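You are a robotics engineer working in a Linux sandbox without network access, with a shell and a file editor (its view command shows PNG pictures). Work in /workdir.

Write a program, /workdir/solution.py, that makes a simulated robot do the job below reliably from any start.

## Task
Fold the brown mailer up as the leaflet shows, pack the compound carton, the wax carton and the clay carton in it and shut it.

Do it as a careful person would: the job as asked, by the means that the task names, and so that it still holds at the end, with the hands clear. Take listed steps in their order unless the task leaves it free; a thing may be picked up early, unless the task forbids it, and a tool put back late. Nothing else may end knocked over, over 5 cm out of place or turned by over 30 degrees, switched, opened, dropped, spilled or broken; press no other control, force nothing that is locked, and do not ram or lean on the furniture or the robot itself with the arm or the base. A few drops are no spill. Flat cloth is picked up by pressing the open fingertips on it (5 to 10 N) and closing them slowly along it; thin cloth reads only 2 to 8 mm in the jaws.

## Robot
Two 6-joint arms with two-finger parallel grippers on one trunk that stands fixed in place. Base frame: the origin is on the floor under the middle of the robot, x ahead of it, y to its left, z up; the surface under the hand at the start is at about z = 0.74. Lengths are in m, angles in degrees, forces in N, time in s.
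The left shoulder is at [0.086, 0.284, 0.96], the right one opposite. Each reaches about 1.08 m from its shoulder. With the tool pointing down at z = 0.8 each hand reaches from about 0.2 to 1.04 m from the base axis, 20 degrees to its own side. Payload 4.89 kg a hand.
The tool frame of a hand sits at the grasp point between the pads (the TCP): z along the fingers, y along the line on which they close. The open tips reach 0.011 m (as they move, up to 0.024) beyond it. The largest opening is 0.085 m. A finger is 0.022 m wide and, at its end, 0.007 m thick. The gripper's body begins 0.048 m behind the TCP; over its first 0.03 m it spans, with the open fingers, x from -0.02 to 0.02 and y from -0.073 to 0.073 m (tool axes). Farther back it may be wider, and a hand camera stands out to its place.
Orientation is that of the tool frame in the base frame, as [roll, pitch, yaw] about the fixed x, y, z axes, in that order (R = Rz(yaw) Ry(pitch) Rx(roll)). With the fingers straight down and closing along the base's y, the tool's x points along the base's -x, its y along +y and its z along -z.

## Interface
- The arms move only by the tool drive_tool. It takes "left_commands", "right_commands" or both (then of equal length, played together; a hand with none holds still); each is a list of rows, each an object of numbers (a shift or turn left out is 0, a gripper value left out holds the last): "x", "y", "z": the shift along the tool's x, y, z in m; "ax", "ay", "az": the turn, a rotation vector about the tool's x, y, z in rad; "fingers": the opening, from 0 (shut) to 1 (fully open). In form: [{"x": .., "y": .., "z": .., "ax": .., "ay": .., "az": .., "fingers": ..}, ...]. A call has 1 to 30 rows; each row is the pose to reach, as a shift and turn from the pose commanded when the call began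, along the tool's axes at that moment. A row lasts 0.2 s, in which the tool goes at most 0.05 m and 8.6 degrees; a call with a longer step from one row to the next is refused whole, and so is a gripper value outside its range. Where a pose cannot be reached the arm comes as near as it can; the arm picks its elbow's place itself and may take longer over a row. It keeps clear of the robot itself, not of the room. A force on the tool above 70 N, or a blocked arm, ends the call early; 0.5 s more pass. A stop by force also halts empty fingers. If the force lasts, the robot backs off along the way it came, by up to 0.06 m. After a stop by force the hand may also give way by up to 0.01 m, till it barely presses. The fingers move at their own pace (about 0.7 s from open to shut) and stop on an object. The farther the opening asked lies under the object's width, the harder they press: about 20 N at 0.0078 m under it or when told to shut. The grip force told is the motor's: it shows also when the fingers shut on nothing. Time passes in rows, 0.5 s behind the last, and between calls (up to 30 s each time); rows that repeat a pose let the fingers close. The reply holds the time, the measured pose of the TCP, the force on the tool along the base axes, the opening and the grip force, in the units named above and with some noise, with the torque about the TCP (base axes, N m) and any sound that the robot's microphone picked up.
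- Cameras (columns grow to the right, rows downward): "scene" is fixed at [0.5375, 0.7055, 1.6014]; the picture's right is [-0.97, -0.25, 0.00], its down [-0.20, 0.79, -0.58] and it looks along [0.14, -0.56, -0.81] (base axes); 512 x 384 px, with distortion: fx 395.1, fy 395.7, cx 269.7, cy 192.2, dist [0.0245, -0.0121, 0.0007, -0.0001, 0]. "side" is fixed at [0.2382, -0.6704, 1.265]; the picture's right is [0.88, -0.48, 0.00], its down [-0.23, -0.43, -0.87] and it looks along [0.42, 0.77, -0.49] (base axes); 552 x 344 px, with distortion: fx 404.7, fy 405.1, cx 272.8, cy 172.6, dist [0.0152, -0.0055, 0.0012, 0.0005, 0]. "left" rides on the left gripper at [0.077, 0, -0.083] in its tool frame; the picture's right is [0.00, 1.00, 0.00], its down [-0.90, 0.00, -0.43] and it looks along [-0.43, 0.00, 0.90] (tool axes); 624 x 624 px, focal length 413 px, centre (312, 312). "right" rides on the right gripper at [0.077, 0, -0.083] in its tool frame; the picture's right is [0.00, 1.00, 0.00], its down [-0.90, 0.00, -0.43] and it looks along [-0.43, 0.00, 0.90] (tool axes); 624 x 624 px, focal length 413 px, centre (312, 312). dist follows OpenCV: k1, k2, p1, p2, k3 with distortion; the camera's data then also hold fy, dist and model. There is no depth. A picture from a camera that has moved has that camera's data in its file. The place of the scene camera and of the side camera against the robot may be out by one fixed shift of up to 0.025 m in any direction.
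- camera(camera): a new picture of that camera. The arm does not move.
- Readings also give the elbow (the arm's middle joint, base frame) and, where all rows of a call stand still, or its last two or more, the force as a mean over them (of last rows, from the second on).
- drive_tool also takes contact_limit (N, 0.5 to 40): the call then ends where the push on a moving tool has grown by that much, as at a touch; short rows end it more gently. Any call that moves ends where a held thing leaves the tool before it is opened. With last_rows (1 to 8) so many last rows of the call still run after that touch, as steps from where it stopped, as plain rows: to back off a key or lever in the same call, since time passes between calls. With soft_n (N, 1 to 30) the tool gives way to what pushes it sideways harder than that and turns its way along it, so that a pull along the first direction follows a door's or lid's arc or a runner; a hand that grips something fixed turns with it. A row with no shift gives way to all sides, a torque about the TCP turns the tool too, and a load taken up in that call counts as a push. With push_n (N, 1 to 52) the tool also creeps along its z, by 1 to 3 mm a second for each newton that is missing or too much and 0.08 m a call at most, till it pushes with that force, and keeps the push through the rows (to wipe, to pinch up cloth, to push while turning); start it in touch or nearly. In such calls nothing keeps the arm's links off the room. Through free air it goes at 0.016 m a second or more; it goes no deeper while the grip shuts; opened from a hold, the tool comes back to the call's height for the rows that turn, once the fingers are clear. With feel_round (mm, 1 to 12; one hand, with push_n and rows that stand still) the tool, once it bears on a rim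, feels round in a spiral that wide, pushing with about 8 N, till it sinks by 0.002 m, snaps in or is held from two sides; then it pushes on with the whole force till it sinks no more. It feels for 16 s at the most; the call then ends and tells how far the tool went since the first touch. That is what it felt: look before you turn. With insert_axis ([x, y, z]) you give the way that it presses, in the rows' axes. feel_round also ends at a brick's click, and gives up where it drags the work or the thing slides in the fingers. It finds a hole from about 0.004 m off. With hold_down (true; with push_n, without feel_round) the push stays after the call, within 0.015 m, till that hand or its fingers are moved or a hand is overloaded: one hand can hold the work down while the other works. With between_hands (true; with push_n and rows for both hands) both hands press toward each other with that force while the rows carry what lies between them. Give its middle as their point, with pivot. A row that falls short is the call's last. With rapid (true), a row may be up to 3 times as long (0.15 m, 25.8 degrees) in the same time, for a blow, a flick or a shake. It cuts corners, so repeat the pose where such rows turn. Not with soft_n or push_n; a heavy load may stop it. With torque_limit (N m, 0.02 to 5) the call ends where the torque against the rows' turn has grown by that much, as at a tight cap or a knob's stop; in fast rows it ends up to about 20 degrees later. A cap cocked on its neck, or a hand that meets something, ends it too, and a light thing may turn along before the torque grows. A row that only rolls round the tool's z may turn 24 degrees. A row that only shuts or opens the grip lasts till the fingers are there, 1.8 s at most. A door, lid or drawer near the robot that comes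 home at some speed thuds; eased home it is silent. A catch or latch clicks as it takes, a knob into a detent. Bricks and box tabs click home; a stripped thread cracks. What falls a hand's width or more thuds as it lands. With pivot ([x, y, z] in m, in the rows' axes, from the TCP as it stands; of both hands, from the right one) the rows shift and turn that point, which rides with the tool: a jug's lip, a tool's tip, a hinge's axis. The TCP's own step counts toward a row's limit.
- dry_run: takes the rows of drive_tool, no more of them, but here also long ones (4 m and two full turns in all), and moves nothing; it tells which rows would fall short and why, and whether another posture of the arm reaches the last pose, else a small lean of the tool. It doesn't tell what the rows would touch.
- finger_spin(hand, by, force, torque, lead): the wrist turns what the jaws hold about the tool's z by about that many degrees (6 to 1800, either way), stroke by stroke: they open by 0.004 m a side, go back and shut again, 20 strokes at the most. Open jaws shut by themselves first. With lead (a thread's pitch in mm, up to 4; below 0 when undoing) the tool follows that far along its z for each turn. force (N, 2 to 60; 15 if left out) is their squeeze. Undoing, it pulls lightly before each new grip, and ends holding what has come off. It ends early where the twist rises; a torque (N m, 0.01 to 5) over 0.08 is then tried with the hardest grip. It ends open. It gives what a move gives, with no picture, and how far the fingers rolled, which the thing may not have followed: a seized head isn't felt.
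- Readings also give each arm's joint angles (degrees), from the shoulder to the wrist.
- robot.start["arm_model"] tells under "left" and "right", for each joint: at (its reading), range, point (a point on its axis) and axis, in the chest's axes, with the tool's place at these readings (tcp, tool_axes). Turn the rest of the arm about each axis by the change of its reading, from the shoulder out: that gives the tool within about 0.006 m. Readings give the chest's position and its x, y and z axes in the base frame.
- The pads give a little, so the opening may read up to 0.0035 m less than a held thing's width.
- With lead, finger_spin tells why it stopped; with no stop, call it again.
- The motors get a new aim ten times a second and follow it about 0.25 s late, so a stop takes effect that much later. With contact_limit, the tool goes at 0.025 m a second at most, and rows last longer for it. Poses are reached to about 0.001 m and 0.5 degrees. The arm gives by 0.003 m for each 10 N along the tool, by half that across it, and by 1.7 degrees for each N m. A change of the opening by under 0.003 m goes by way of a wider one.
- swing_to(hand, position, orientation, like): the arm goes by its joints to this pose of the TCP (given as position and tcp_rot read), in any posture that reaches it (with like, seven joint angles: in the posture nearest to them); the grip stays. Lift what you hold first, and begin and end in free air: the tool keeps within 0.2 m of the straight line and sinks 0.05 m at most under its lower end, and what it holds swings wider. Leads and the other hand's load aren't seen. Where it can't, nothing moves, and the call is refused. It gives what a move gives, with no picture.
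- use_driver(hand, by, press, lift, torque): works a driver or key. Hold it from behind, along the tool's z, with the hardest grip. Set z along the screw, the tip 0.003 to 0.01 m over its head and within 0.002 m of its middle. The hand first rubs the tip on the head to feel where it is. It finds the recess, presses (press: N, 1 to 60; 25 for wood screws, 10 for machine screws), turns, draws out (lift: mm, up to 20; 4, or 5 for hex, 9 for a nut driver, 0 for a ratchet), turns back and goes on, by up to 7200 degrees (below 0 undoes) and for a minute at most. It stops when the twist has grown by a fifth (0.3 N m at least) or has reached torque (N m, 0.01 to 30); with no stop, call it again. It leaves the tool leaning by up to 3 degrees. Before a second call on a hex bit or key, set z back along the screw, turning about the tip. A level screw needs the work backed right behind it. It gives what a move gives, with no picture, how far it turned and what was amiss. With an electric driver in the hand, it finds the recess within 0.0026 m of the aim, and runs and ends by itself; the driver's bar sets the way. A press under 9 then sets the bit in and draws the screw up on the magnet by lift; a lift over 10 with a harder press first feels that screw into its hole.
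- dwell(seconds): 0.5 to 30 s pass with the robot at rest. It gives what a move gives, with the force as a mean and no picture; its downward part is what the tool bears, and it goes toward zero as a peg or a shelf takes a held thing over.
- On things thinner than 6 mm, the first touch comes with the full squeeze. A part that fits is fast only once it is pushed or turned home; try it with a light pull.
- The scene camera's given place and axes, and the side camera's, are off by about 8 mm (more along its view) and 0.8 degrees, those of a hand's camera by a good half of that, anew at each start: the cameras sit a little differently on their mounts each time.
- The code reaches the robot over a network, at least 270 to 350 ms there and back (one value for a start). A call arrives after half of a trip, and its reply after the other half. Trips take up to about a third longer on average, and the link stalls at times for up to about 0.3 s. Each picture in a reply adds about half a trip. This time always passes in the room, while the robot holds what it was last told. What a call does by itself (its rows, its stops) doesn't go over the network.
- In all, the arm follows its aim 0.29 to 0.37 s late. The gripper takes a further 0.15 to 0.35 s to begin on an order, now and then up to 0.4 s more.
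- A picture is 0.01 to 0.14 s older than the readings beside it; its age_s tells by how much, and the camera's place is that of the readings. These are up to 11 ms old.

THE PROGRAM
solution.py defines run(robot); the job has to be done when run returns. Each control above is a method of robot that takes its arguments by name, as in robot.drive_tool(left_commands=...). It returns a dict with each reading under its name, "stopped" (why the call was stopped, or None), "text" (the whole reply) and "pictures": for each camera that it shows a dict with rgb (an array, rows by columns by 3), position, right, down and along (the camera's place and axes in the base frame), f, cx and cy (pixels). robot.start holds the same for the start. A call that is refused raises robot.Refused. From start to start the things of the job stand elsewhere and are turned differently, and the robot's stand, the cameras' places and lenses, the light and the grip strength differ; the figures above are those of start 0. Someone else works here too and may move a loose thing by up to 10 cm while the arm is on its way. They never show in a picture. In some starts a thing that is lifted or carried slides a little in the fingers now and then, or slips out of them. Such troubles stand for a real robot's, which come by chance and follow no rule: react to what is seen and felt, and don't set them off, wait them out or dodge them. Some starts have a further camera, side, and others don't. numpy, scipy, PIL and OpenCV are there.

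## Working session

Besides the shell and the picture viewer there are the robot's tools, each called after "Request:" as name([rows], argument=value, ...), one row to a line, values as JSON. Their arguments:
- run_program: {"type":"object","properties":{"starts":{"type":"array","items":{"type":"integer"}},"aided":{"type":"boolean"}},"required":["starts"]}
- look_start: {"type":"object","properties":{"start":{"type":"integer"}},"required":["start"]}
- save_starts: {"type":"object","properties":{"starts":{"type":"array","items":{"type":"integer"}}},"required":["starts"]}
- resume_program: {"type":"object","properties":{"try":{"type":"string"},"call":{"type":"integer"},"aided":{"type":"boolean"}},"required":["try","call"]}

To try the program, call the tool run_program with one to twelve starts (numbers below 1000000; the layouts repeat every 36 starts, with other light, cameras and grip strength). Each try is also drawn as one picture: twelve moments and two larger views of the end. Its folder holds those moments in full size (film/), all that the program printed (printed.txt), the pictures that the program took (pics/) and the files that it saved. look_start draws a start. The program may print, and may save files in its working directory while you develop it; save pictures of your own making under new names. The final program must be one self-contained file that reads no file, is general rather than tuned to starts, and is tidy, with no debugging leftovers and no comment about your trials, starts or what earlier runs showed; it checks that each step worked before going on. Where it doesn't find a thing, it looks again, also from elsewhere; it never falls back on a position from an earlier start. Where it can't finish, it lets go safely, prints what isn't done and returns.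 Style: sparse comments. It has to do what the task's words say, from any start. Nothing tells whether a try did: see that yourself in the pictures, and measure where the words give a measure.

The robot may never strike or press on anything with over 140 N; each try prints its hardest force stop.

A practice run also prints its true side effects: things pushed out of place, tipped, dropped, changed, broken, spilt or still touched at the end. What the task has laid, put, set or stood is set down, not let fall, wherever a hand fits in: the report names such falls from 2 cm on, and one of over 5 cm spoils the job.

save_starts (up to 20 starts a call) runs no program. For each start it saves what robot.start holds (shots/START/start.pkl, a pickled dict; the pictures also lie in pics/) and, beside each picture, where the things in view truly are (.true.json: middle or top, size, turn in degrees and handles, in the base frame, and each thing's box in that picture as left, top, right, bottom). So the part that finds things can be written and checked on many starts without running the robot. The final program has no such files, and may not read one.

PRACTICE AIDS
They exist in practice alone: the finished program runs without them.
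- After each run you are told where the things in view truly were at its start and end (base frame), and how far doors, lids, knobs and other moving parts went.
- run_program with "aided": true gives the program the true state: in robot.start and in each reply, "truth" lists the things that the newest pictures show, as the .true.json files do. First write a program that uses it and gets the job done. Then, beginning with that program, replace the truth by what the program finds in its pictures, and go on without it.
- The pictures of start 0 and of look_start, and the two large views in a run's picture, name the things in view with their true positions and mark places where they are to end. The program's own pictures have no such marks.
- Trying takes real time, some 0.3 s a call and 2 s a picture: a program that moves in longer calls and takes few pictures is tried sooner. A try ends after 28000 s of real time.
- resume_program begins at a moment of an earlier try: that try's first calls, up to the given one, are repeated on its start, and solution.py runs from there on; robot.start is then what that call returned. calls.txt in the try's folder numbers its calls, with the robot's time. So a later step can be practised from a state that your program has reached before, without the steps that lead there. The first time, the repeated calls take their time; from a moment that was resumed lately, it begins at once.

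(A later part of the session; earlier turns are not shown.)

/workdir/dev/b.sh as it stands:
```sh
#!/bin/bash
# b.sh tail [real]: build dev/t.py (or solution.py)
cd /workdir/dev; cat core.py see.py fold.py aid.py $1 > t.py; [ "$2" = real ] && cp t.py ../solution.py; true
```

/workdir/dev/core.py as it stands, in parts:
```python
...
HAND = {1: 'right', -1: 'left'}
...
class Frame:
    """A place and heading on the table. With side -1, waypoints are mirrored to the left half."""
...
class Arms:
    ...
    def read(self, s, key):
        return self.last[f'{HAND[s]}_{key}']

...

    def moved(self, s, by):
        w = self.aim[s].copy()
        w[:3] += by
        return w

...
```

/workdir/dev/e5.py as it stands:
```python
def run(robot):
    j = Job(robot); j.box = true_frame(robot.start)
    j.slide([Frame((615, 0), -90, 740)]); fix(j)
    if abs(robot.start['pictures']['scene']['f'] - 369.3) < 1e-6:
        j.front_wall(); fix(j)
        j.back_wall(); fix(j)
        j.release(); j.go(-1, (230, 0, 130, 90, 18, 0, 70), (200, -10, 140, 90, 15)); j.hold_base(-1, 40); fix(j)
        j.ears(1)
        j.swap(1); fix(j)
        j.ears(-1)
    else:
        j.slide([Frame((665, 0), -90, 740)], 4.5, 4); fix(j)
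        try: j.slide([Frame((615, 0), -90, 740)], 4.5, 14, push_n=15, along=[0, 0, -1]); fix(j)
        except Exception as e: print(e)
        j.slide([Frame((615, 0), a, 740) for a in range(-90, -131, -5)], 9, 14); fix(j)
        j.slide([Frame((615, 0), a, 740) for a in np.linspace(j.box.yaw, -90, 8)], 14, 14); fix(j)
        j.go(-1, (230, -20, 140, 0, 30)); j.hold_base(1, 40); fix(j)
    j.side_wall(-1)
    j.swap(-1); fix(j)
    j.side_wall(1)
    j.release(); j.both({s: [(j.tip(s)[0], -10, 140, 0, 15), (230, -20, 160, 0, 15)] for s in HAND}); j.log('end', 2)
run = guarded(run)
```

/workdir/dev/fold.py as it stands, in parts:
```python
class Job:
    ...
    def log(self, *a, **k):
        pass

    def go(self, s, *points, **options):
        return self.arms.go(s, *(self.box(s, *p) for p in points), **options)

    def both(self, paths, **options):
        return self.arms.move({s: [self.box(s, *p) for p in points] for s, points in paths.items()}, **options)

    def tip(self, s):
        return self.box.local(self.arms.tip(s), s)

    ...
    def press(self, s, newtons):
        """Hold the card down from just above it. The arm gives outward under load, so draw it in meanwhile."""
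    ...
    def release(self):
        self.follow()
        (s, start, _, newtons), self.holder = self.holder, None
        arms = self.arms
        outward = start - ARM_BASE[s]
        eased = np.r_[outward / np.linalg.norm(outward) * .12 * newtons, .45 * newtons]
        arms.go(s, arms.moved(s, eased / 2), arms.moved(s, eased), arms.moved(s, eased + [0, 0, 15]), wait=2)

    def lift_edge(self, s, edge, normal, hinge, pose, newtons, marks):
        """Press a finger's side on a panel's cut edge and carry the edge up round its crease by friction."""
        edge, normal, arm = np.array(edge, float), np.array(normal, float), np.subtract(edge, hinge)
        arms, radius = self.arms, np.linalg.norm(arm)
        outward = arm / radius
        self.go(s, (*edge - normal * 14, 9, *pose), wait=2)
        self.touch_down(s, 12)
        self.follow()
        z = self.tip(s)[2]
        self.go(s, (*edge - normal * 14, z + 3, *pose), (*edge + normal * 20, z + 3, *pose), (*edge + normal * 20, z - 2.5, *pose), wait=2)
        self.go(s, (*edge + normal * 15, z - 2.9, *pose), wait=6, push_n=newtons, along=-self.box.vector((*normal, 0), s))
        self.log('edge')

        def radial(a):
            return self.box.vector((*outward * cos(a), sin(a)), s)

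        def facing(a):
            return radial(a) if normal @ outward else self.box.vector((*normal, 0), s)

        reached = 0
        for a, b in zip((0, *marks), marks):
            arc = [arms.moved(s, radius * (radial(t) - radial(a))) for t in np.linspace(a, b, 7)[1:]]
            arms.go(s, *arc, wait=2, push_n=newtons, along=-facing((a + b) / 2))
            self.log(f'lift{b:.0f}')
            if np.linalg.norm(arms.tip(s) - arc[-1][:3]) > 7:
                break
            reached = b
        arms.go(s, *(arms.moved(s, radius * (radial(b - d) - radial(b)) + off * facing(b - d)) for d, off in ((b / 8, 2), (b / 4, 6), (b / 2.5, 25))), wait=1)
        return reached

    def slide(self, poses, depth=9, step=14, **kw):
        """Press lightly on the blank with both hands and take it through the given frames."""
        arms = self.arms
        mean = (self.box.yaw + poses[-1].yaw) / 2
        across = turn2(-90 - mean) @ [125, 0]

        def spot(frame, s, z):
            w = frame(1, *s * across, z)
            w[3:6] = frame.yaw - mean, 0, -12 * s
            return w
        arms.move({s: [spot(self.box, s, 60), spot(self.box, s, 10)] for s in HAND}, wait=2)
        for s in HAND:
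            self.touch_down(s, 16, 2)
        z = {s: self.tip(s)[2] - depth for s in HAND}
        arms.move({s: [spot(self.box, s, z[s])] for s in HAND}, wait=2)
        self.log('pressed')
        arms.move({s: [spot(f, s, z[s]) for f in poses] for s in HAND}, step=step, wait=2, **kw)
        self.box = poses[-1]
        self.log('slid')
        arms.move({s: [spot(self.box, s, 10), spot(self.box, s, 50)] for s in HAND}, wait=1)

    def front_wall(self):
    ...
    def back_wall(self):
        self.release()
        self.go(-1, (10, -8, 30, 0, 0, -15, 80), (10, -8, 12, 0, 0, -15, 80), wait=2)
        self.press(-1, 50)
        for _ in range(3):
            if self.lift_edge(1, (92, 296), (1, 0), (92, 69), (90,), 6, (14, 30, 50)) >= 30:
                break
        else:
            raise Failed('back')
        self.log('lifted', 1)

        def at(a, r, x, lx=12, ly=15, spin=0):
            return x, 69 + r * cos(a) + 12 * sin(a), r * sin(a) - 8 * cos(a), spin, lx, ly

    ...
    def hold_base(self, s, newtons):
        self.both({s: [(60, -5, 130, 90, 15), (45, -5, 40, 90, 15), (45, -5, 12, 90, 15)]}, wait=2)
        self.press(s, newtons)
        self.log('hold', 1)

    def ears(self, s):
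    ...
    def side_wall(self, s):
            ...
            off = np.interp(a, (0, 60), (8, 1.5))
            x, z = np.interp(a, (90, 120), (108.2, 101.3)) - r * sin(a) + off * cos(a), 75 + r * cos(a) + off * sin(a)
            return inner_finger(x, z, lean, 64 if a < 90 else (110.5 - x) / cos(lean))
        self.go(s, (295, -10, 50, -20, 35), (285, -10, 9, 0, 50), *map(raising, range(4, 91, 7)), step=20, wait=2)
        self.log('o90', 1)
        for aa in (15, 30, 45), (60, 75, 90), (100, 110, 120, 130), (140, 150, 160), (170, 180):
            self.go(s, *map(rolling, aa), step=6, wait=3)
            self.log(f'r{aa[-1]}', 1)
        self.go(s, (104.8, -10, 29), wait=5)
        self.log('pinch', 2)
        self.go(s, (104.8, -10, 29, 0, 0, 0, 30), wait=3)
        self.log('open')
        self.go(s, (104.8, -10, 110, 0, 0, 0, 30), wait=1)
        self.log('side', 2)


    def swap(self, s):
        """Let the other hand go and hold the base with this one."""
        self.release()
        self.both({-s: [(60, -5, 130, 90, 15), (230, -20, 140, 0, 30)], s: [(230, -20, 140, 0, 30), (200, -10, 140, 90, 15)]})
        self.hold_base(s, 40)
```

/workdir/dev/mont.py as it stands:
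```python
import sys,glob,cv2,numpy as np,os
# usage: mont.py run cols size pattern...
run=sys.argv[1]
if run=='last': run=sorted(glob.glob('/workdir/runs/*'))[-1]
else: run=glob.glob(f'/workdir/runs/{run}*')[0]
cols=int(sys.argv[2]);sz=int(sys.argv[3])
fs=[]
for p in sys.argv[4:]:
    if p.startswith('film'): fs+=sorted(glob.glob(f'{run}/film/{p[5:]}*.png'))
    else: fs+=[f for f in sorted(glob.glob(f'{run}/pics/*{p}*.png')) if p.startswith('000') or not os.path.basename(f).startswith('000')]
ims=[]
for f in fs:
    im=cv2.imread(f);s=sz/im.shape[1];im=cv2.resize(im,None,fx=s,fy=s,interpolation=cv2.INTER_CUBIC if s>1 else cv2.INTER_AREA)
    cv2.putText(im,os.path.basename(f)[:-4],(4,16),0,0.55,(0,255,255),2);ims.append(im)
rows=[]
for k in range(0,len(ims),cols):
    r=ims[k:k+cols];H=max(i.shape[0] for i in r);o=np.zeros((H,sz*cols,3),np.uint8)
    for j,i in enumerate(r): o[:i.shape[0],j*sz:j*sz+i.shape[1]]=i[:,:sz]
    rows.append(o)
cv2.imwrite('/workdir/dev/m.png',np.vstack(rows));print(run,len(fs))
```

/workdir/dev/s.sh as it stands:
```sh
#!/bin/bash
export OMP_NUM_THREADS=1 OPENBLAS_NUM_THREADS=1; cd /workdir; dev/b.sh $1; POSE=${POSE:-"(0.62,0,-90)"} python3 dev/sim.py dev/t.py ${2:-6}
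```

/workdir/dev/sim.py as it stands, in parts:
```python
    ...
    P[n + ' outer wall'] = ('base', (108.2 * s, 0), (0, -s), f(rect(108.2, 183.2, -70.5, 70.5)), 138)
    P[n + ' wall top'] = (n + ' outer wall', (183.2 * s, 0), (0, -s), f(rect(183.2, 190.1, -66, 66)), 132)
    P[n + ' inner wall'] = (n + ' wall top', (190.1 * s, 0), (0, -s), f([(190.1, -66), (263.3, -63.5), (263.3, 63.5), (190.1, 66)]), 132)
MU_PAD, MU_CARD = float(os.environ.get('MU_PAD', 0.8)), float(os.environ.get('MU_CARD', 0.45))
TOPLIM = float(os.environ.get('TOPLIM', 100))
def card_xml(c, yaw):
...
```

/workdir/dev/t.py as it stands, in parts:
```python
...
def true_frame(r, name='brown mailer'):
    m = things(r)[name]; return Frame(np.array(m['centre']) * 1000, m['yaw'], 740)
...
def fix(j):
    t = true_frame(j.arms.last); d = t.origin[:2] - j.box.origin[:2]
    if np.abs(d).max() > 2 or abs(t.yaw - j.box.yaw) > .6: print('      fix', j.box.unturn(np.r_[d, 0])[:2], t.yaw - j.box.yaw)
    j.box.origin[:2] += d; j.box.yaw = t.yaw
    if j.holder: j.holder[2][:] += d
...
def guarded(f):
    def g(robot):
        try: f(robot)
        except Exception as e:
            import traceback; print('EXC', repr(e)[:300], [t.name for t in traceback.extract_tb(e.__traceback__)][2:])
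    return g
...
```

View /workdir/dev/m.png

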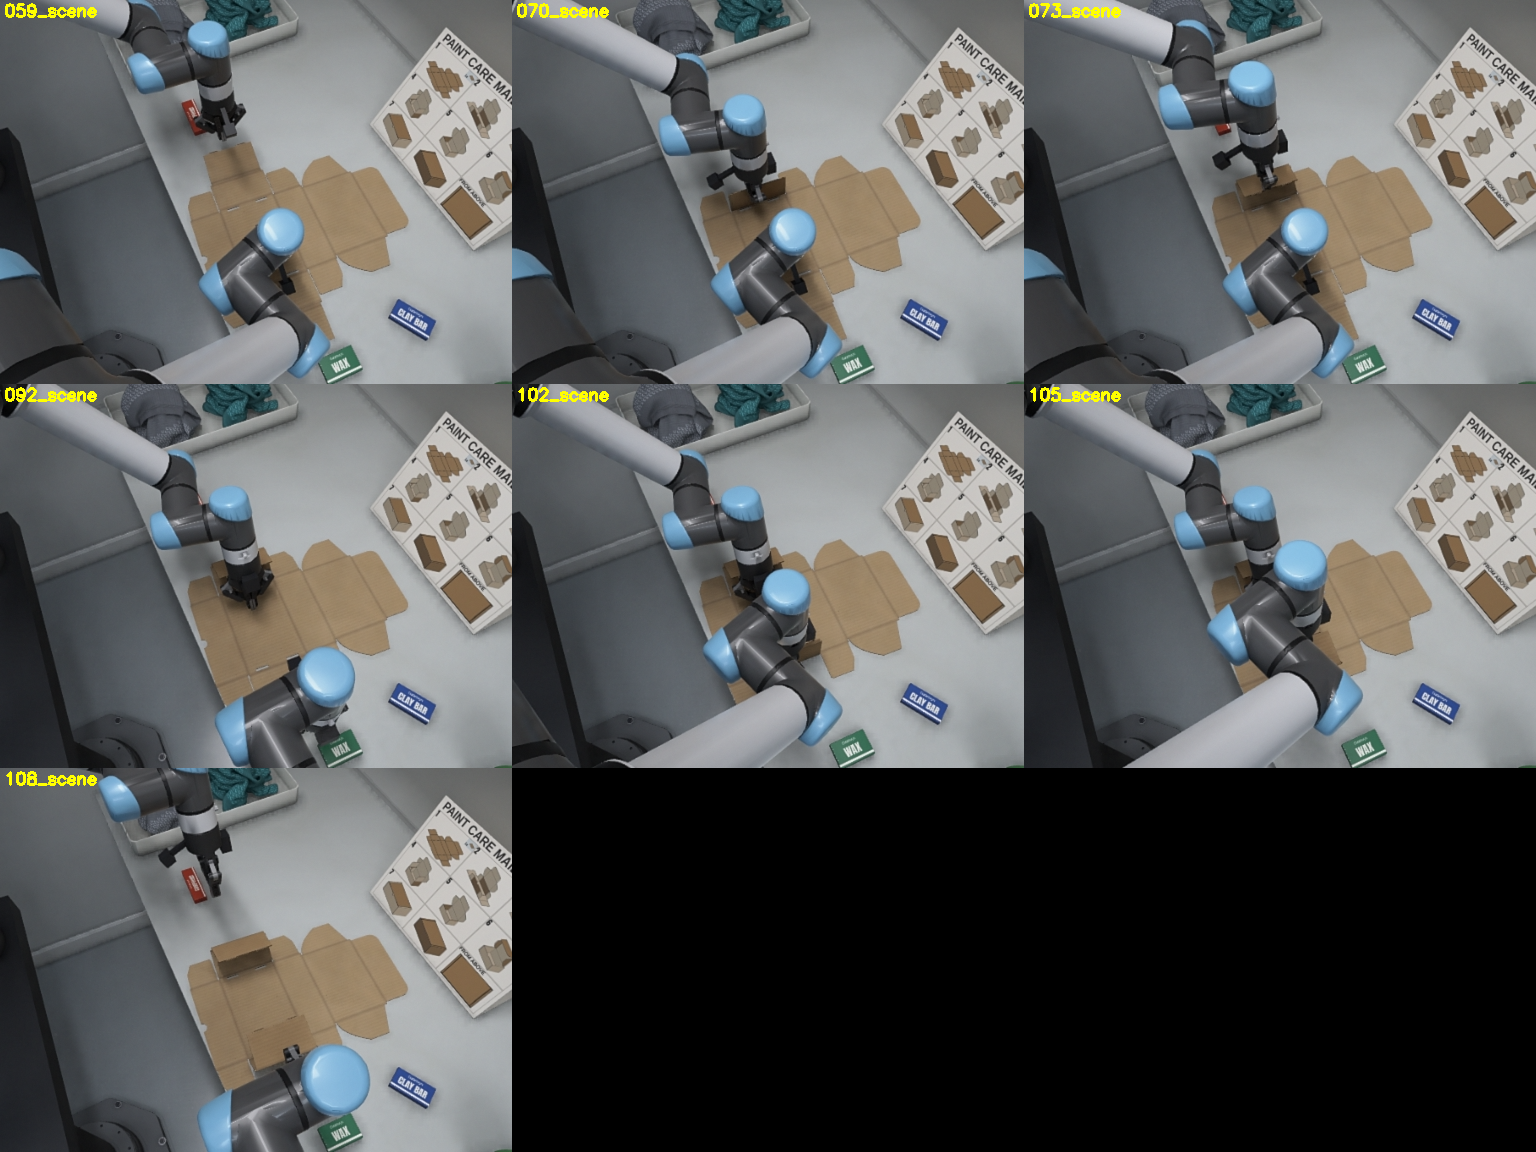

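```bash
cd /workdir/dev
sed -i "s/os.environ.get('TOPLIM', 100)/os.environ.get('TOPLIM', 176)/; s/rect(183.2, 190.1, -66, 66)), 132)/rect(183.2, 190.1, -66, 66)), 141)/" sim.py
python3 - <<'E'
s=open('fold.py').read()
s=s.replace("def lift_edge(self, s, edge, normal, hinge, pose, newtons, marks):","def lift_edge(self, s, edge, normal, hinge, pose, newtons, marks, lean=0):")
s=s.replace("""            arc = [arms.moved(s, radius * (radial(t) - radial(a))) for t in np.linspace(a, b, 7)[1:]]
""","""            arc = [arms.moved(s, radius * (radial(t) - radial(a)), -lean * (t - a) * radial(0)[:2]) for t in np.linspace(a, b, 7)[1:]]
""")
s=s.replace("self.lift_edge(1, (92, 296), (1, 0), (92, 69), (90,), 6, (14, 30, 50)) >= 30","self.lift_edge(1, (92, 292), (1, 0), (92, 69), (90, 0, -8), 8, (22, 46), .6) >= 46")
s=s.replace("depth=9, step=14","depth=6, step=4")
a=s.index("        self.go(s, (104.8, -10, 29), wait=5)"); b=s.index("        self.log('side', 2)")
s=s[:a]+'''        self.go(s, (104.8, -10, 29), wait=5)
        self.log('pinch', 2)
        self.go(s, (104.8, -10, 29), wait=10, push_n=45, along=[0, 0, -1])
        self.log('pushed', 1)
        self.go(s, (104.8, -10, self.tip(s)[2], 0, 0, 0, 30), wait=3)
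        self.log('open')
        self.go(s, (104.8, -10, 110, 0, 0, 0, 30), wait=1)
'''+s[b:]
open('fold.py','w').write(s)
s=open('core.py').read()
s=s.replace("""    def moved(self, s, by):
        w = self.aim[s].copy()
        w[:3] += by
""","""    def moved(self, s, by, lean=0):
        w = self.aim[s].copy()
        w[:3] += by
        w[4:6] += lean
""")
open('core.py','w').write(s)
open('e5.py','w').write('''def run(robot):
    j = Job(robot); j.box = true_frame(robot.start)
    j.slide([Frame((625, 0), -90, 740)]); fix(j)
    j.front_wall(); fix(j)
    j.back_wall(); fix(j)
    j.release(); j.go(-1, (230, 0, 130, 90, 18, 0, 70), (200, -10, 140, 90, 15)); j.hold_base(-1, 40); fix(j)
    j.ears(1)
    j.swap(1); fix(j)
    j.ears(-1)
    j.side_wall(-1)
    j.swap(-1); fix(j)
    j.side_wall(1)
    j.release(); j.both({s: [(j.tip(s)[0], -10, 140, 0, 15), (230, -20, 160, 0, 15)] for s in HAND}); j.log('end', 2)
run = guarded(run)
''')
E
POSE="(0.65,0,-90)" SAVE=side ./s.sh e5.py | cut -c1-200 | grep -v '^ *[0-9]* \(e90\|e160\|hold\|f1\|lift[268]0\)'| tail -55; ./b.sh e5.py real
```

```text
   19 edge     r(40 -154 0.1) f(0.4 -10.6 0.2) |  | off [0. 0.] 0  T r:frontwall=2
   22 lift40   r(40 -136 49.3) f(1.1 -10.2 3.9) | F40 | off [0. 2.] 0  T r:frontwall=3
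   27 lifted   r(40 -141 72.6) f(0.0 0.0 0.0) | F40 | off [0. 2.] 0  T r:frontwall=3
   38 done     r(50 -120 70.0) f(0.0 0.0 -0.0) | F80 lfe0 rfe0 | off [0. 2.] 0  T r:frontwall=8
      fix [0.1 2.2] 0.0
   52 edge     r(100 292 0.7) f(6.2 0.8 0.1) |  | off [0. 0.] 1  T r:tuckflap=4
   54 lift22   r(97 276 83.8) f(6.2 0.7 -1.3) | B16 Lid10 Tk1 | off [-1.  0.] 1  T r:tuckflap=4
   56 lift46   r(95 224 160.8) f(6.8 1.1 -1.0) | B40 Lid9 | off [-1.  0.] 2  T r:tuckflap=4
   57 lifted   r(118 267 103.9) f(0.0 0.0 -0.0) | B12 Lid-1 Tk0 | off [-1.  0.] 2  T r:tuckflap=3
   62 b100     | B91 Lid7 Tk1 | off [-1.  0.] 2  T r*:tuckflap=3
   65 rest     r(82 276 109.0) f(0.3 0.1 0.1) | B38 Lid-1 Tk0 | off [-1.  0.] 2  T r*:tuckflap=1
   78 b115     r(20 -5 129.3) f(0.4 0.5 1.2) | B121 Lid5 | off [-2.  0.] 1  T l:leftinnerwall=11 r*:tuckflap=2 r:tuckflap=1 r:lid=2
   80 slid     r(-30 40 56.2) f(0.3 1.3 2.1) | B126 Lid1 | off [-2.  0.] 1  T l:leftinnerwall=11 r:lid=4 r:backwall=3
   81 b145     r(-30 25 44.3) f(0.5 2.6 2.7) | B141 lbe-2 rbe-2 | off [-2. -2.] 1  T l:leftinnerwall=11 r:backwall=4
   83 b156     r(-31 18 36.6) f(0.9 5.4 9.1) | B149 lbe-8 rbe-8 | off [-2. -2.] 1  T l:leftinnerwall=11 r:backwall=11
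   87 done     r(225 150 149.9) f(0.0 0.0 -0.0) | B78 Lid0 lbe0 rbe0 | off [-2. -3.] 1  T l:leftinnerwall=11 r:backwall=9 r:lid=3 r:tuckflap=1
      fix [-1.9 -2.6] 1.0
  104 ear      r(200 20 50.0) f(0.0 0.0 -0.0) | B77 rbe82 | off [-0. -1.] -1  T r*:rightbackear=1 r:rightbackear=2
  113 ear      r(200 -20 49.9) f(0.0 0.0 -0.0) | F80 rfe82 | off [-0.  1.] 0  T r*:rightfrontear=2 r:rightfrontear=1
  134 ear      l(-200 20 49.9) f(0.0 0.0 -0.0) | B78 lbe81 | off [0. 0.] 0  T l*:leftbackear=0 l:leftbackear=2
  142 ear      l(-200 -20 50.0) f(0.0 0.0 -0.0) | F80 lfe82 | off [-0.  0.] 0  T l*:leftfrontear=2 l:leftfrontear=2
  150 edge     l(-273 0 0.2) f(-7.7 -0.0 0.1) |  | off [ 1. -0.] 0  T l:leftinnerwall=4
  152 lift25   l(-268 0 33.9) f(-8.0 -0.1 1.3) | lO4 lT8 lI9 | off [ 1. -0.] 0  T l:leftinnerwall=3
  154 lift50   l(-245 0 60.2) f(-6.3 -0.5 4.3) | lO0 lT13 lI39 | off [ 1. -0.] 0  T l:leftinnerwall=2
  156 lift75   l(-213 1 74.3) f(-3.2 -0.6 7.1) | lT9 lI70 | off [ 1. -0.] 0  T l:leftinnerwall=2
  157 lifted   l(-264 0 69.4) f(0.0 0.0 0.0) | lT1 lI34 | off [ 1. -0.] 0  T l:leftinnerwall=2
  163 o90      l(-142 -10 81.8) f(-1.5 -0.2 1.7) | lfe83 lbe82 lO63 lT10 lI61 | off [ 1. -0.] 0  T l*:leftinnerwall=2 l:leftinnerwall=2
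  166 r45      l(-107 -10 87.9) f(-1.0 -0.0 0.9) | F79 B77 lfe89 lbe89 lO87 lT7 lI50 | off [ 2. -0.] 0  T l:leftinnerwall=2
  168 r90      l(-85 -10 61.2) f(-1.4 0.0 2.9) | lfe95 lbe94 lO91 lT13 lI83 | off [ 2. -0.] 0  T l:leftinnerwall=2
  170 r130     l(-86 -10 39.0) f(1.6 0.1 2.9) | F80 B78 lfe90 lbe90 lO90 lT12 lI120 | off [ 2. -0.] 0  T l:leftinnerwall=3
  172 r160     l(-95 -10 30.5) f(6.6 0.1 1.8) | F81 B79 lT30 lI126 | off [ 1. -0.] 0  T l:leftinnerwall=9 l:leftouterwall=3
  173 r180     l(-103 -10 28.5) f(6.2 -0.1 -1.0) | F82 B81 lT47 lI128 | off [ 1. -0.] 0  T l:leftinnerwall=10 l:leftouterwall=3
  174 pinch    l(-106 -10 28.4) f(0.2 -0.2 -2.4) | F84 B84 lT41 lI139 | off [0. 0.] 0  T l:leftouterwall=30 l:leftinnerwall=33 l:leftfrontear=1
      !! 175.4 left hand body geom 1 touches left wall top 2.8N
  177 pushed   l(-105 -7 5.9) f(-5.7 -3.8 42.6) | F86 B86 lT91 lI90 | off [1. 1.] 0 sound=click  T l:leftouterwall=21 l:leftinnerwall=31 l*:leftwalltop=15
  178 open     l(-103 -8 6.4) f(-2.0 2.9 44.0) | lT90 lI89 | off [1. 1.] 0  T l:leftouterwall=8 l*:leftwalltop=15 l:leftinnerwall=7
  179 side     l(-105 -13 95.9) f(0.0 0.0 0.0) | lO89 lT84 | off [1. 1.] 0  T l*:leftwalltop=10
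  198 edge     r(274 0 0.2) f(7.6 0.0 0.1) |  | off [ 0. -1.] 0  T r:rightinnerwall=4
  200 lift25   r(268 0 33.8) f(8.1 0.0 1.4) | rO4 rT8 rI8 | off [-1. -1.] 0  T r:rightinnerwall=4
  202 lift50   r(245 0 60.1) f(6.4 -0.4 4.3) | rO0 rT13 rI38 | off [-1. -1.] 0  T r:rightinnerwall=4
  203 lift75   r(213 1 74.3) f(3.2 -0.4 7.1) | rT9 rI70 | off [-1. -1.] 0  T r:rightinnerwall=2
  204 lifted   r(265 -0 69.4) f(0.0 0.0 0.0) | rT1 rI33 | off [-1. -1.] 0  T r:rightinnerwall=2
  211 o90      r(142 -10 81.7) f(1.5 -0.0 1.8) | rfe86 rbe86 rO63 rT10 rI61 | off [-1. -1.] 0  T r*:rightinnerwall=2 r:rightinnerwall=2
  213 r45      r(107 -10 87.9) f(0.9 0.0 0.9) | rfe89 rbe89 rO87 rT6 rI49 | off [-2. -1.] 0  T r:rightinnerwall=1
  216 r90      r(84 -10 61.1) f(0.8 0.0 2.7) | B86 rfe90 rbe90 rO90 rT12 rI85 | off [-2. -1.] 0  T r:rightinnerwall=2
  218 r130     r(86 -10 38.6) f(-1.3 0.1 1.9) | F86 rfe89 rbe89 rO87 rT11 rI122 | off [-2. -1.] 0  T r:rightinnerwall=3 r:rightouterwall=2
  219 r160     r(96 -10 30.2) f(-4.2 -0.1 0.9) | rfe90 rbe90 rO90 rT14 rI142 | off [-1. -1.] 0  T r:rightinnerwall=4 r:rightouterwall=2
  221 r180     r(104 -10 28.5) f(-5.7 0.3 -2.2) | F87 B87 rT41 rI135 | off [-1. -1.] 0  T r:rightinnerwall=19 r:rightouterwall=3
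  222 pinch    r(106 -10 28.2) f(-7.9 0.2 -1.5) | F86 B86 rT35 rI145 | off [ 0. -1.] 0  T r:rightouterwall=18 r:rightinnerwall=31
      !! 223.1 right hand body geom 1 touches right wall top 2.2N
  225 pushed   r(105 -7 6.2) f(5.5 -2.5 36.8) | rT89 rI91 | off [-1.  0.] 0 sound=click  T r:rightouterwall=18 r:rightinnerwall=25 r*:rightwalltop=17
  226 open     r(103 -8 6.5) f(0.5 3.8 37.8) | rT90 rI90 | off [-1.  0.] 0  T r:rightouterwall=9 r*:rightwalltop=13 r:rightinnerwall=4
  227 side     r(105 -13 97.7) f(0.0 0.0 0.0) | rO89 rT84 rI89 | off [-1.  0.] 0  T r*:rightwalltop=9
  232 end      |  | off [-1.  0.] 0  T 
robot 232s, real 23s, calls 113, fmax 51
```

Request:
run_program(starts=[6], aided=true)

```text
start 6: the program ran to its end; ended at 232 s after 82 calls; force stops 0; side effects: parcel is still touched; parcel left inner is still touched; picture: runs/012_start6/film.png
truly, at the start (base frame, m): brown mailer middle [0.666, 0.009, 0.741], turned -92.0 degrees; compound carton middle [0.612, 0.415, 0.749], turned 87.0 degrees; brown mailer inside top [0.67, 0.009, 0.743], turned -92.0 degrees; wax carton middle [0.636, -0.318, 0.748], turned -4.0 degrees; clay carton middle [0.819, -0.308, 0.748], turned -60.0 degrees; brown mailer left inner wall middle [0.673, 0.236, 0.741], turned to 0.0 degrees (shut 90.0, open 0.0); brown mailer left wall top middle [0.671, 0.196, 0.741], turned to 0.0 degrees (shut 90.0, open 0.0); brown mailer right inner wall middle [0.659, -0.218, 0.741], turned to 0.0 degrees (shut 90.0, open 0.0); brown mailer left outer wall middle [0.67, 0.155, 0.741], turned to 0.0 degrees (shut 90.0, open 0.0); brown mailer right wall top middle [0.66, -0.178, 0.741], turned to 0.0 degrees (shut 90.0, open 0.0); brown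 mailer left back ear middle [0.775, 0.142, 0.741], turned to 0.0 degrees (shut 90.0, open 0.0); brown mailer right outer wall middle [0.662, -0.137, 0.741], turned to 0.0 degrees (shut 90.0, open 0.0); brown mailer left front ear middle [0.565, 0.148, 0.741], turned to -0.0 degrees (shut 90.0, open 0.0); brown mailer right front ear middle [0.557, -0.124, 0.741], turned to -0.0 degrees (shut 90.0, open 0.0); brown mailer left lid wing middle [0.882, 0.128, 0.741], turned to 0.0 degrees (shut 90.0, open 0.0); brown mailer right back ear middle [0.767, -0.13, 0.741], turned to 0.0 degrees (shut 90.0, open 0.0)
truly, at the end (base frame, m): brown mailer middle [0.634, 0.004, 0.741], turned -90.0 degrees; compound carton middle [0.614, 0.377, 0.749], turned 86.0 degrees; brown mailer inside top [0.638, 0.004, 0.743], turned -90.0 degrees; wax carton middle [0.636, -0.318, 0.748], turned -4.0 degrees; clay carton middle [0.819, -0.308, 0.748], turned -60.0 degrees; brown mailer left wall top middle [0.634, 0.105, 0.82], turned to 10.2 degrees (shut 90.0, open 0.0); brown mailer left inner wall middle [0.634, 0.068, 0.815], turned to 86.5 degrees (shut 90.0, open 0.0); brown mailer left outer wall middle [0.634, 0.109, 0.779], turned to 94.9 degrees (shut 90.0, open 0.0); brown mailer left front ear middle [0.583, 0.1, 0.785], turned to 106.1 degrees (shut 90.0, open 0.0); brown mailer left back ear middle [0.686, 0.101, 0.785], turned to 104.6 degrees (shut 90.0, open 0.0); brown mailer right front ear middle [0.584, -0.106, 0.785], turned to 80.1 degrees (shut 90.0, open 0.0); brown mailer right back ear middle [0.686, -0.107, 0.786], turned to 78.8 degrees (shut 90.0, open 0.0); brown mailer front wall middle [0.554, 0.004, 0.777], turned to 72.6 degrees (shut 90.0, open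 0.0); brown mailer right outer wall middle [0.634, -0.142, 0.742], turned to 0.0 degrees (shut 90.0, open 0.0); brown mailer back wall middle [0.715, 0.004, 0.777], turned to 71.4 degrees (shut 90.0, open 0.0); brown mailer right wall top middle [0.634, -0.183, 0.742], turned to 0.1 degrees (shut 90.0, open 0.0)
truly, parts that move: brown mailer left inner wall turns from 90 (shut) to 0 (open) degrees: 0 at the start, 0 to 86.5 on the way, 86.5 at the end; brown mailer left wall top turns from 90 (shut) to 0 (open) degrees: 0 at the start, -0.8 to 14.6 on the way, 10.2 at the end; brown mailer right inner wall turns from 90 (shut) to 0 (open) degrees: 0 at the start, -0.1 to 0 on the way, -0 at the end; brown mailer left outer wall turns from 90 (shut) to 0 (open) degrees: 0 at the start, -0.1 to 95 on the way, 94.9 at the end; brown mailer right wall top turns from 90 (shut) to 0 (open) degrees: 0 at the start, 0 to 0.1 on the way, 0.1 at the end; brown mailer left back ear turns from 90 (shut) to 0 (open) degrees: 0 at the start, -20 to 150 on the way, 104.6 at the end; brown mailer right outer wall turns from 90 (shut) to 0 (open) degrees: 0 at the start, 0 to 0 on the way, 0 at the end; brown mailer left front ear turns from 90 (shut) to 0 (open) degrees: -0 at the start, -27.7 to 152.9 on the way, 106.1 at the end
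-1.  2.] 1
  110 b115     r(20 -5 130.3) f(-0.1 1.5 0.9) | F81 B121 Lid6 lbe-1 lT-1 lI1 | off [-1.  2.] 1
  113 slid     r(-30 39 57.5) f(-0.3 1.4 1.8) | B128 Lid1 | off [-1.  2.] 1
  115 b145     r(-30 25 47.2) f(0.2 6.5 5.8) | B140 lbe-7 rbe-7 | off [-1.  1.] 0
  117 b156     r(-30 19 40.9) f(1.2 8.4 15.0) | B146 lbe-20 rbe-20 | off [-1. -1.] 0
  122 done     r(226 150 149.8) f(-1.0 -1.3 -1.2) | lbe-6 rbe-6 | off [-1. -1.] 0
  134 hold     l(-45 -5 5.9) f(5.7 -1.1 39.9) | B78 | off [1. 0.] 0
  140 e90      r(113 27 30.0) f(0.6 0.4 0.3) | B91 rbe89 | off [-0. -0.] 0
  143 e160     r(66 49 29.6) f(0.1 -0.6 0.5) | B71 rbe150 | off [-1. -0.] 0
  145 ear      r(201 20 51.8) f(-0.5 -0.4 -0.3) | rbe79 | off [-1. -0.] 0
  150 e90      r(112 -28 29.4) f(1.0 -0.6 -0.3) | F90 rfe89 | off [-1. -0.] 0
  153 e160     r(67 -47 29.4) f(0.9 0.5 0.3) | F74 rfe152 | off [-1. -0.] 0
  156 ear      r(199 -21 50.9) f(0.8 0.2 -0.1) | F73 rfe80 | off [-1. -0.] 0
  172 hold     l(-230 -21 142.1) f(0.1 -0.3 0.0) r(46 -5 5.8) f(-4.0 -1.4 39.7) |  | off [-1.  0.] 0
  179 e90      l(-114 28 30.4) f(-1.0 0.1 0.0) | B91 lbe88 | off [0. 0.] 0
  182 e160     l(-66 48 29.5) f(-0.6 -0.1 0.6) | B71 lbe150 | off [0. 0.] 0
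  184 ear      l(-200 19 51.3) f(0.9 0.5 0.2) | lbe79 | off [0. 0.] 0
  189 e90      l(-113 -27 29.1) f(-1.0 -0.4 -0.0) | F92 lfe89 | off [-0.  0.] 0
  192 e160     l(-67 -50 31.1) f(-0.9 0.3 0.1) | F73 lfe153 | off [-0.  0.] 0
  194 ear      l(-197 -20 49.5) f(-0.5 0.6 0.0) | lfe81 | off [-0.  0.] 0
  206 edge     l(-274 -0 0.7) f(-5.1 -0.3 1.5) |  | off [ 1. -0.] 0
  208 lift25   l(-267 -0 33.4) f(-6.4 -0.4 1.6) | lT12 lI12 | off [ 1. -0.] 0
  211 lift50   l(-245 -0 60.9) f(-5.2 -0.9 3.9) | lT15 lI38 | off [ 1. -0.] 0
  213 lift75   l(-213 -0 74.9) f(-2.1 -0.0 3.7) | lT10 lI70 | off [ 1. -0.] 0
  215 lifted   l(-265 1 70.7) f(0.8 -0.9 -0.3) | lT0 lI33 | off [ 1. -0.] 0
  222 o90      l(-141 -10 79.0) f(-1.0 -0.7 1.7) | lO64 lT10 lI65 | off [ 1. -0.] 0
  226 r45      l(-107 -10 86.0) f(-0.7 0.7 1.1) | lfe89 lbe88 lO87 lT7 lI52 | off [ 1. -0.] 0
  229 r90      l(-84 -11 59.8) f(-1.1 0.4 3.7) | lfe106 lbe105 lO95 lT13 lI80 | off [ 1. -0.] 0
EXC Failed('an arm fell short: time_s: 232.2\nleft_position: [0.6232, 0.0959, 0.8218]\nleft_tcp_rot: [-158.7, 0.5, 179.1]\nleft_wrist_force: [-15.1, 1.6, 58.4]\nleft_mean force: [-16.38, -0.64, 59.29]\nleft_ft_torque: [-1.98, 0.34, -0.5]\nleft_finger_gap: 0.0563\nleft_finger_force: 21.7\nleft_joint angl ['side_wall', 'go', 'go', 'move']
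```

```bash
cd /workdir; sed -n 1,32p runs/012_start6/printed.txt | cut -c1-170; tail -12 runs/012_start6/calls.txt; ls runs/012_start6/film; python3 dev/mont.py 012_start6 2 700 film:10 film:11 film:12 film:end
```

```text
    9 pressed  l(-125 -1 3.8) f(0.6 -0.7 11.4) r(125 2 3.5) f(1.0 -3.8 12.1) |  | off [0. 0.] 0
   12 slid     l(-127 1 3.5) f(-3.0 5.5 10.9) r(126 3 3.6) f(1.4 0.7 10.3) |  | off [-3. 13.] -1
      fix [-3. 12.] 0.0
   21 hold     l(10 47 4.2) f(3.0 -1.2 44.1) r(41 -165 28.5) f(-0.2 0.3 -0.1) |  | off [ 0. -0.] 0
   30 edge     r(40 -155 0.8) f(0.4 -9.7 3.8) |  | off [0. 0.] 0
   33 lift20   r(40 -151 24.3) f(-0.9 -10.8 -1.1) | F18 | off [0. 0.] 0
   36 lift40   r(40 -138 49.2) f(1.9 -10.2 3.1) | F40 | off [0. 0.] 0
   38 lift60   r(40 -116 67.1) f(2.0 -7.5 6.3) | F62 | off [0. 0.] 0
   41 lift80   r(41 -90 75.7) f(2.8 -4.1 8.8) | F83 | off [0. 0.] 0
   42 lifted   r(40 -142 73.0) f(-0.1 1.0 0.2) | F41 | off [0. 0.] 0
   48 f135     r(41 -36 50.7) f(-1.2 -2.1 1.0) | F131 | off [0. 0.] 0
   51 f145     r(41 -28 43.7) f(2.1 -6.4 2.8) | F139 lfe-9 rfe-9 | off [0. 0.] 0
   53 f155     r(41 -22 36.7) f(3.2 -9.7 7.7) | F147 lfe-28 rfe-28 | off [0. 0.] 0
   55 done     r(51 -121 72.1) f(-0.6 0.4 -0.2) | F82 lfe-10 rfe-10 | off [0. 0.] 0
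   77 edge     r(102 292 1.0) f(6.4 -0.6 1.3) |  | off [0. 0.] 0
   80 lift22   r(102 276 82.6) f(6.5 -0.2 -1.6) | B15 Lid10 | off [0. 0.] 0
   82 lift46   r(101 224 160.3) f(8.0 0.3 -1.8) | B38 Lid12 | off [-1.  0.] 1
   84 lifted   r(121 265 105.1) f(-0.6 -0.2 0.7) | B9 Lid-2 Tk1 | off [-1.  0.] 1
   90 b100     r(72 61 230.7) f(-0.3 0.8 -1.0) | B88 Lid9 Tk2 | off [-1.  0.] 1
   93 rest     r(83 276 107.9) f(0.1 0.1 0.1) | B34 Lid0 Tk1 | off [-1.  0.] 1
  105 hold     l(-224 -0 3.6) f(10.4 -2.4 44.6) r(83 277 107.5) f(0.0 0.1 -0.1) |  | off [-1.  2.] 1
  110 b115     r(20 -5 130.3) f(-0.1 1.5 0.9) | F81 B121 Lid6 lbe-1 lT-1 lI1 | off [-1.  2.] 1
  113 slid     r(-30 39 57.5) f(-0.3 1.4 1.8) | B128 Lid1 | off [-1.  2.] 1
  115 b145     r(-30 25 47.2) f(0.2 6.5 5.8) | B140 lbe-7 rbe-7 | off [-1.  1.] 0
  117 b156     r(-30 19 40.9) f(1.2 8.4 15.0) | B146 lbe-20 rbe-20 | off [-1. -1.] 0
  122 done     r(226 150 149.8) f(-1.0 -1.3 -1.2) | lbe-6 rbe-6 | off [-1. -1.] 0
  134 hold     l(-45 -5 5.9) f(5.7 -1.1 39.9) | B78 | off [1. 0.] 0
  140 e90      r(113 27 30.0) f(0.6 0.4 0.3) | B91 rbe89 | off [-0. -0.] 0
  143 e160     r(66 49 29.6) f(0.1 -0.6 0.5) | B71 rbe150 | off [-1. -0.] 0
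  145 ear      r(201 20 51.8) f(-0.5 -0.4 -0.3) | rbe79 | off [-1. -0.] 0
  150 e90      r(112 -28 29.4) f(1.0 -0.6 -0.3) | F90 rfe89 | off [-1. -0.] 0
  153 e160     r(67 -47 29.4) f(0.9 0.5 0.3) | F74 rfe152 | off [-1. -0.] 0
71 201.1 s drive_tool
72 203.1 s drive_tool
73 205.5 s drive_tool
74 208.1 s drive_tool
75 210.7 s drive_tool
76 213.3 s drive_tool
77 215.0 s drive_tool
78 215.4 s camera
79 222.4 s drive_tool
80 225.6 s drive_tool
81 228.8 s drive_tool
82 232.2 s drive_tool
00_0s.png
01_18s.png
02_30s.png
03_48s.png
04_69s.png
05_90s.png
06_102s.png
07_124s.png
08_150s.png
09_189s.png
10_213s.png
11_232s.png
/workdir/runs/012_start6 2
```

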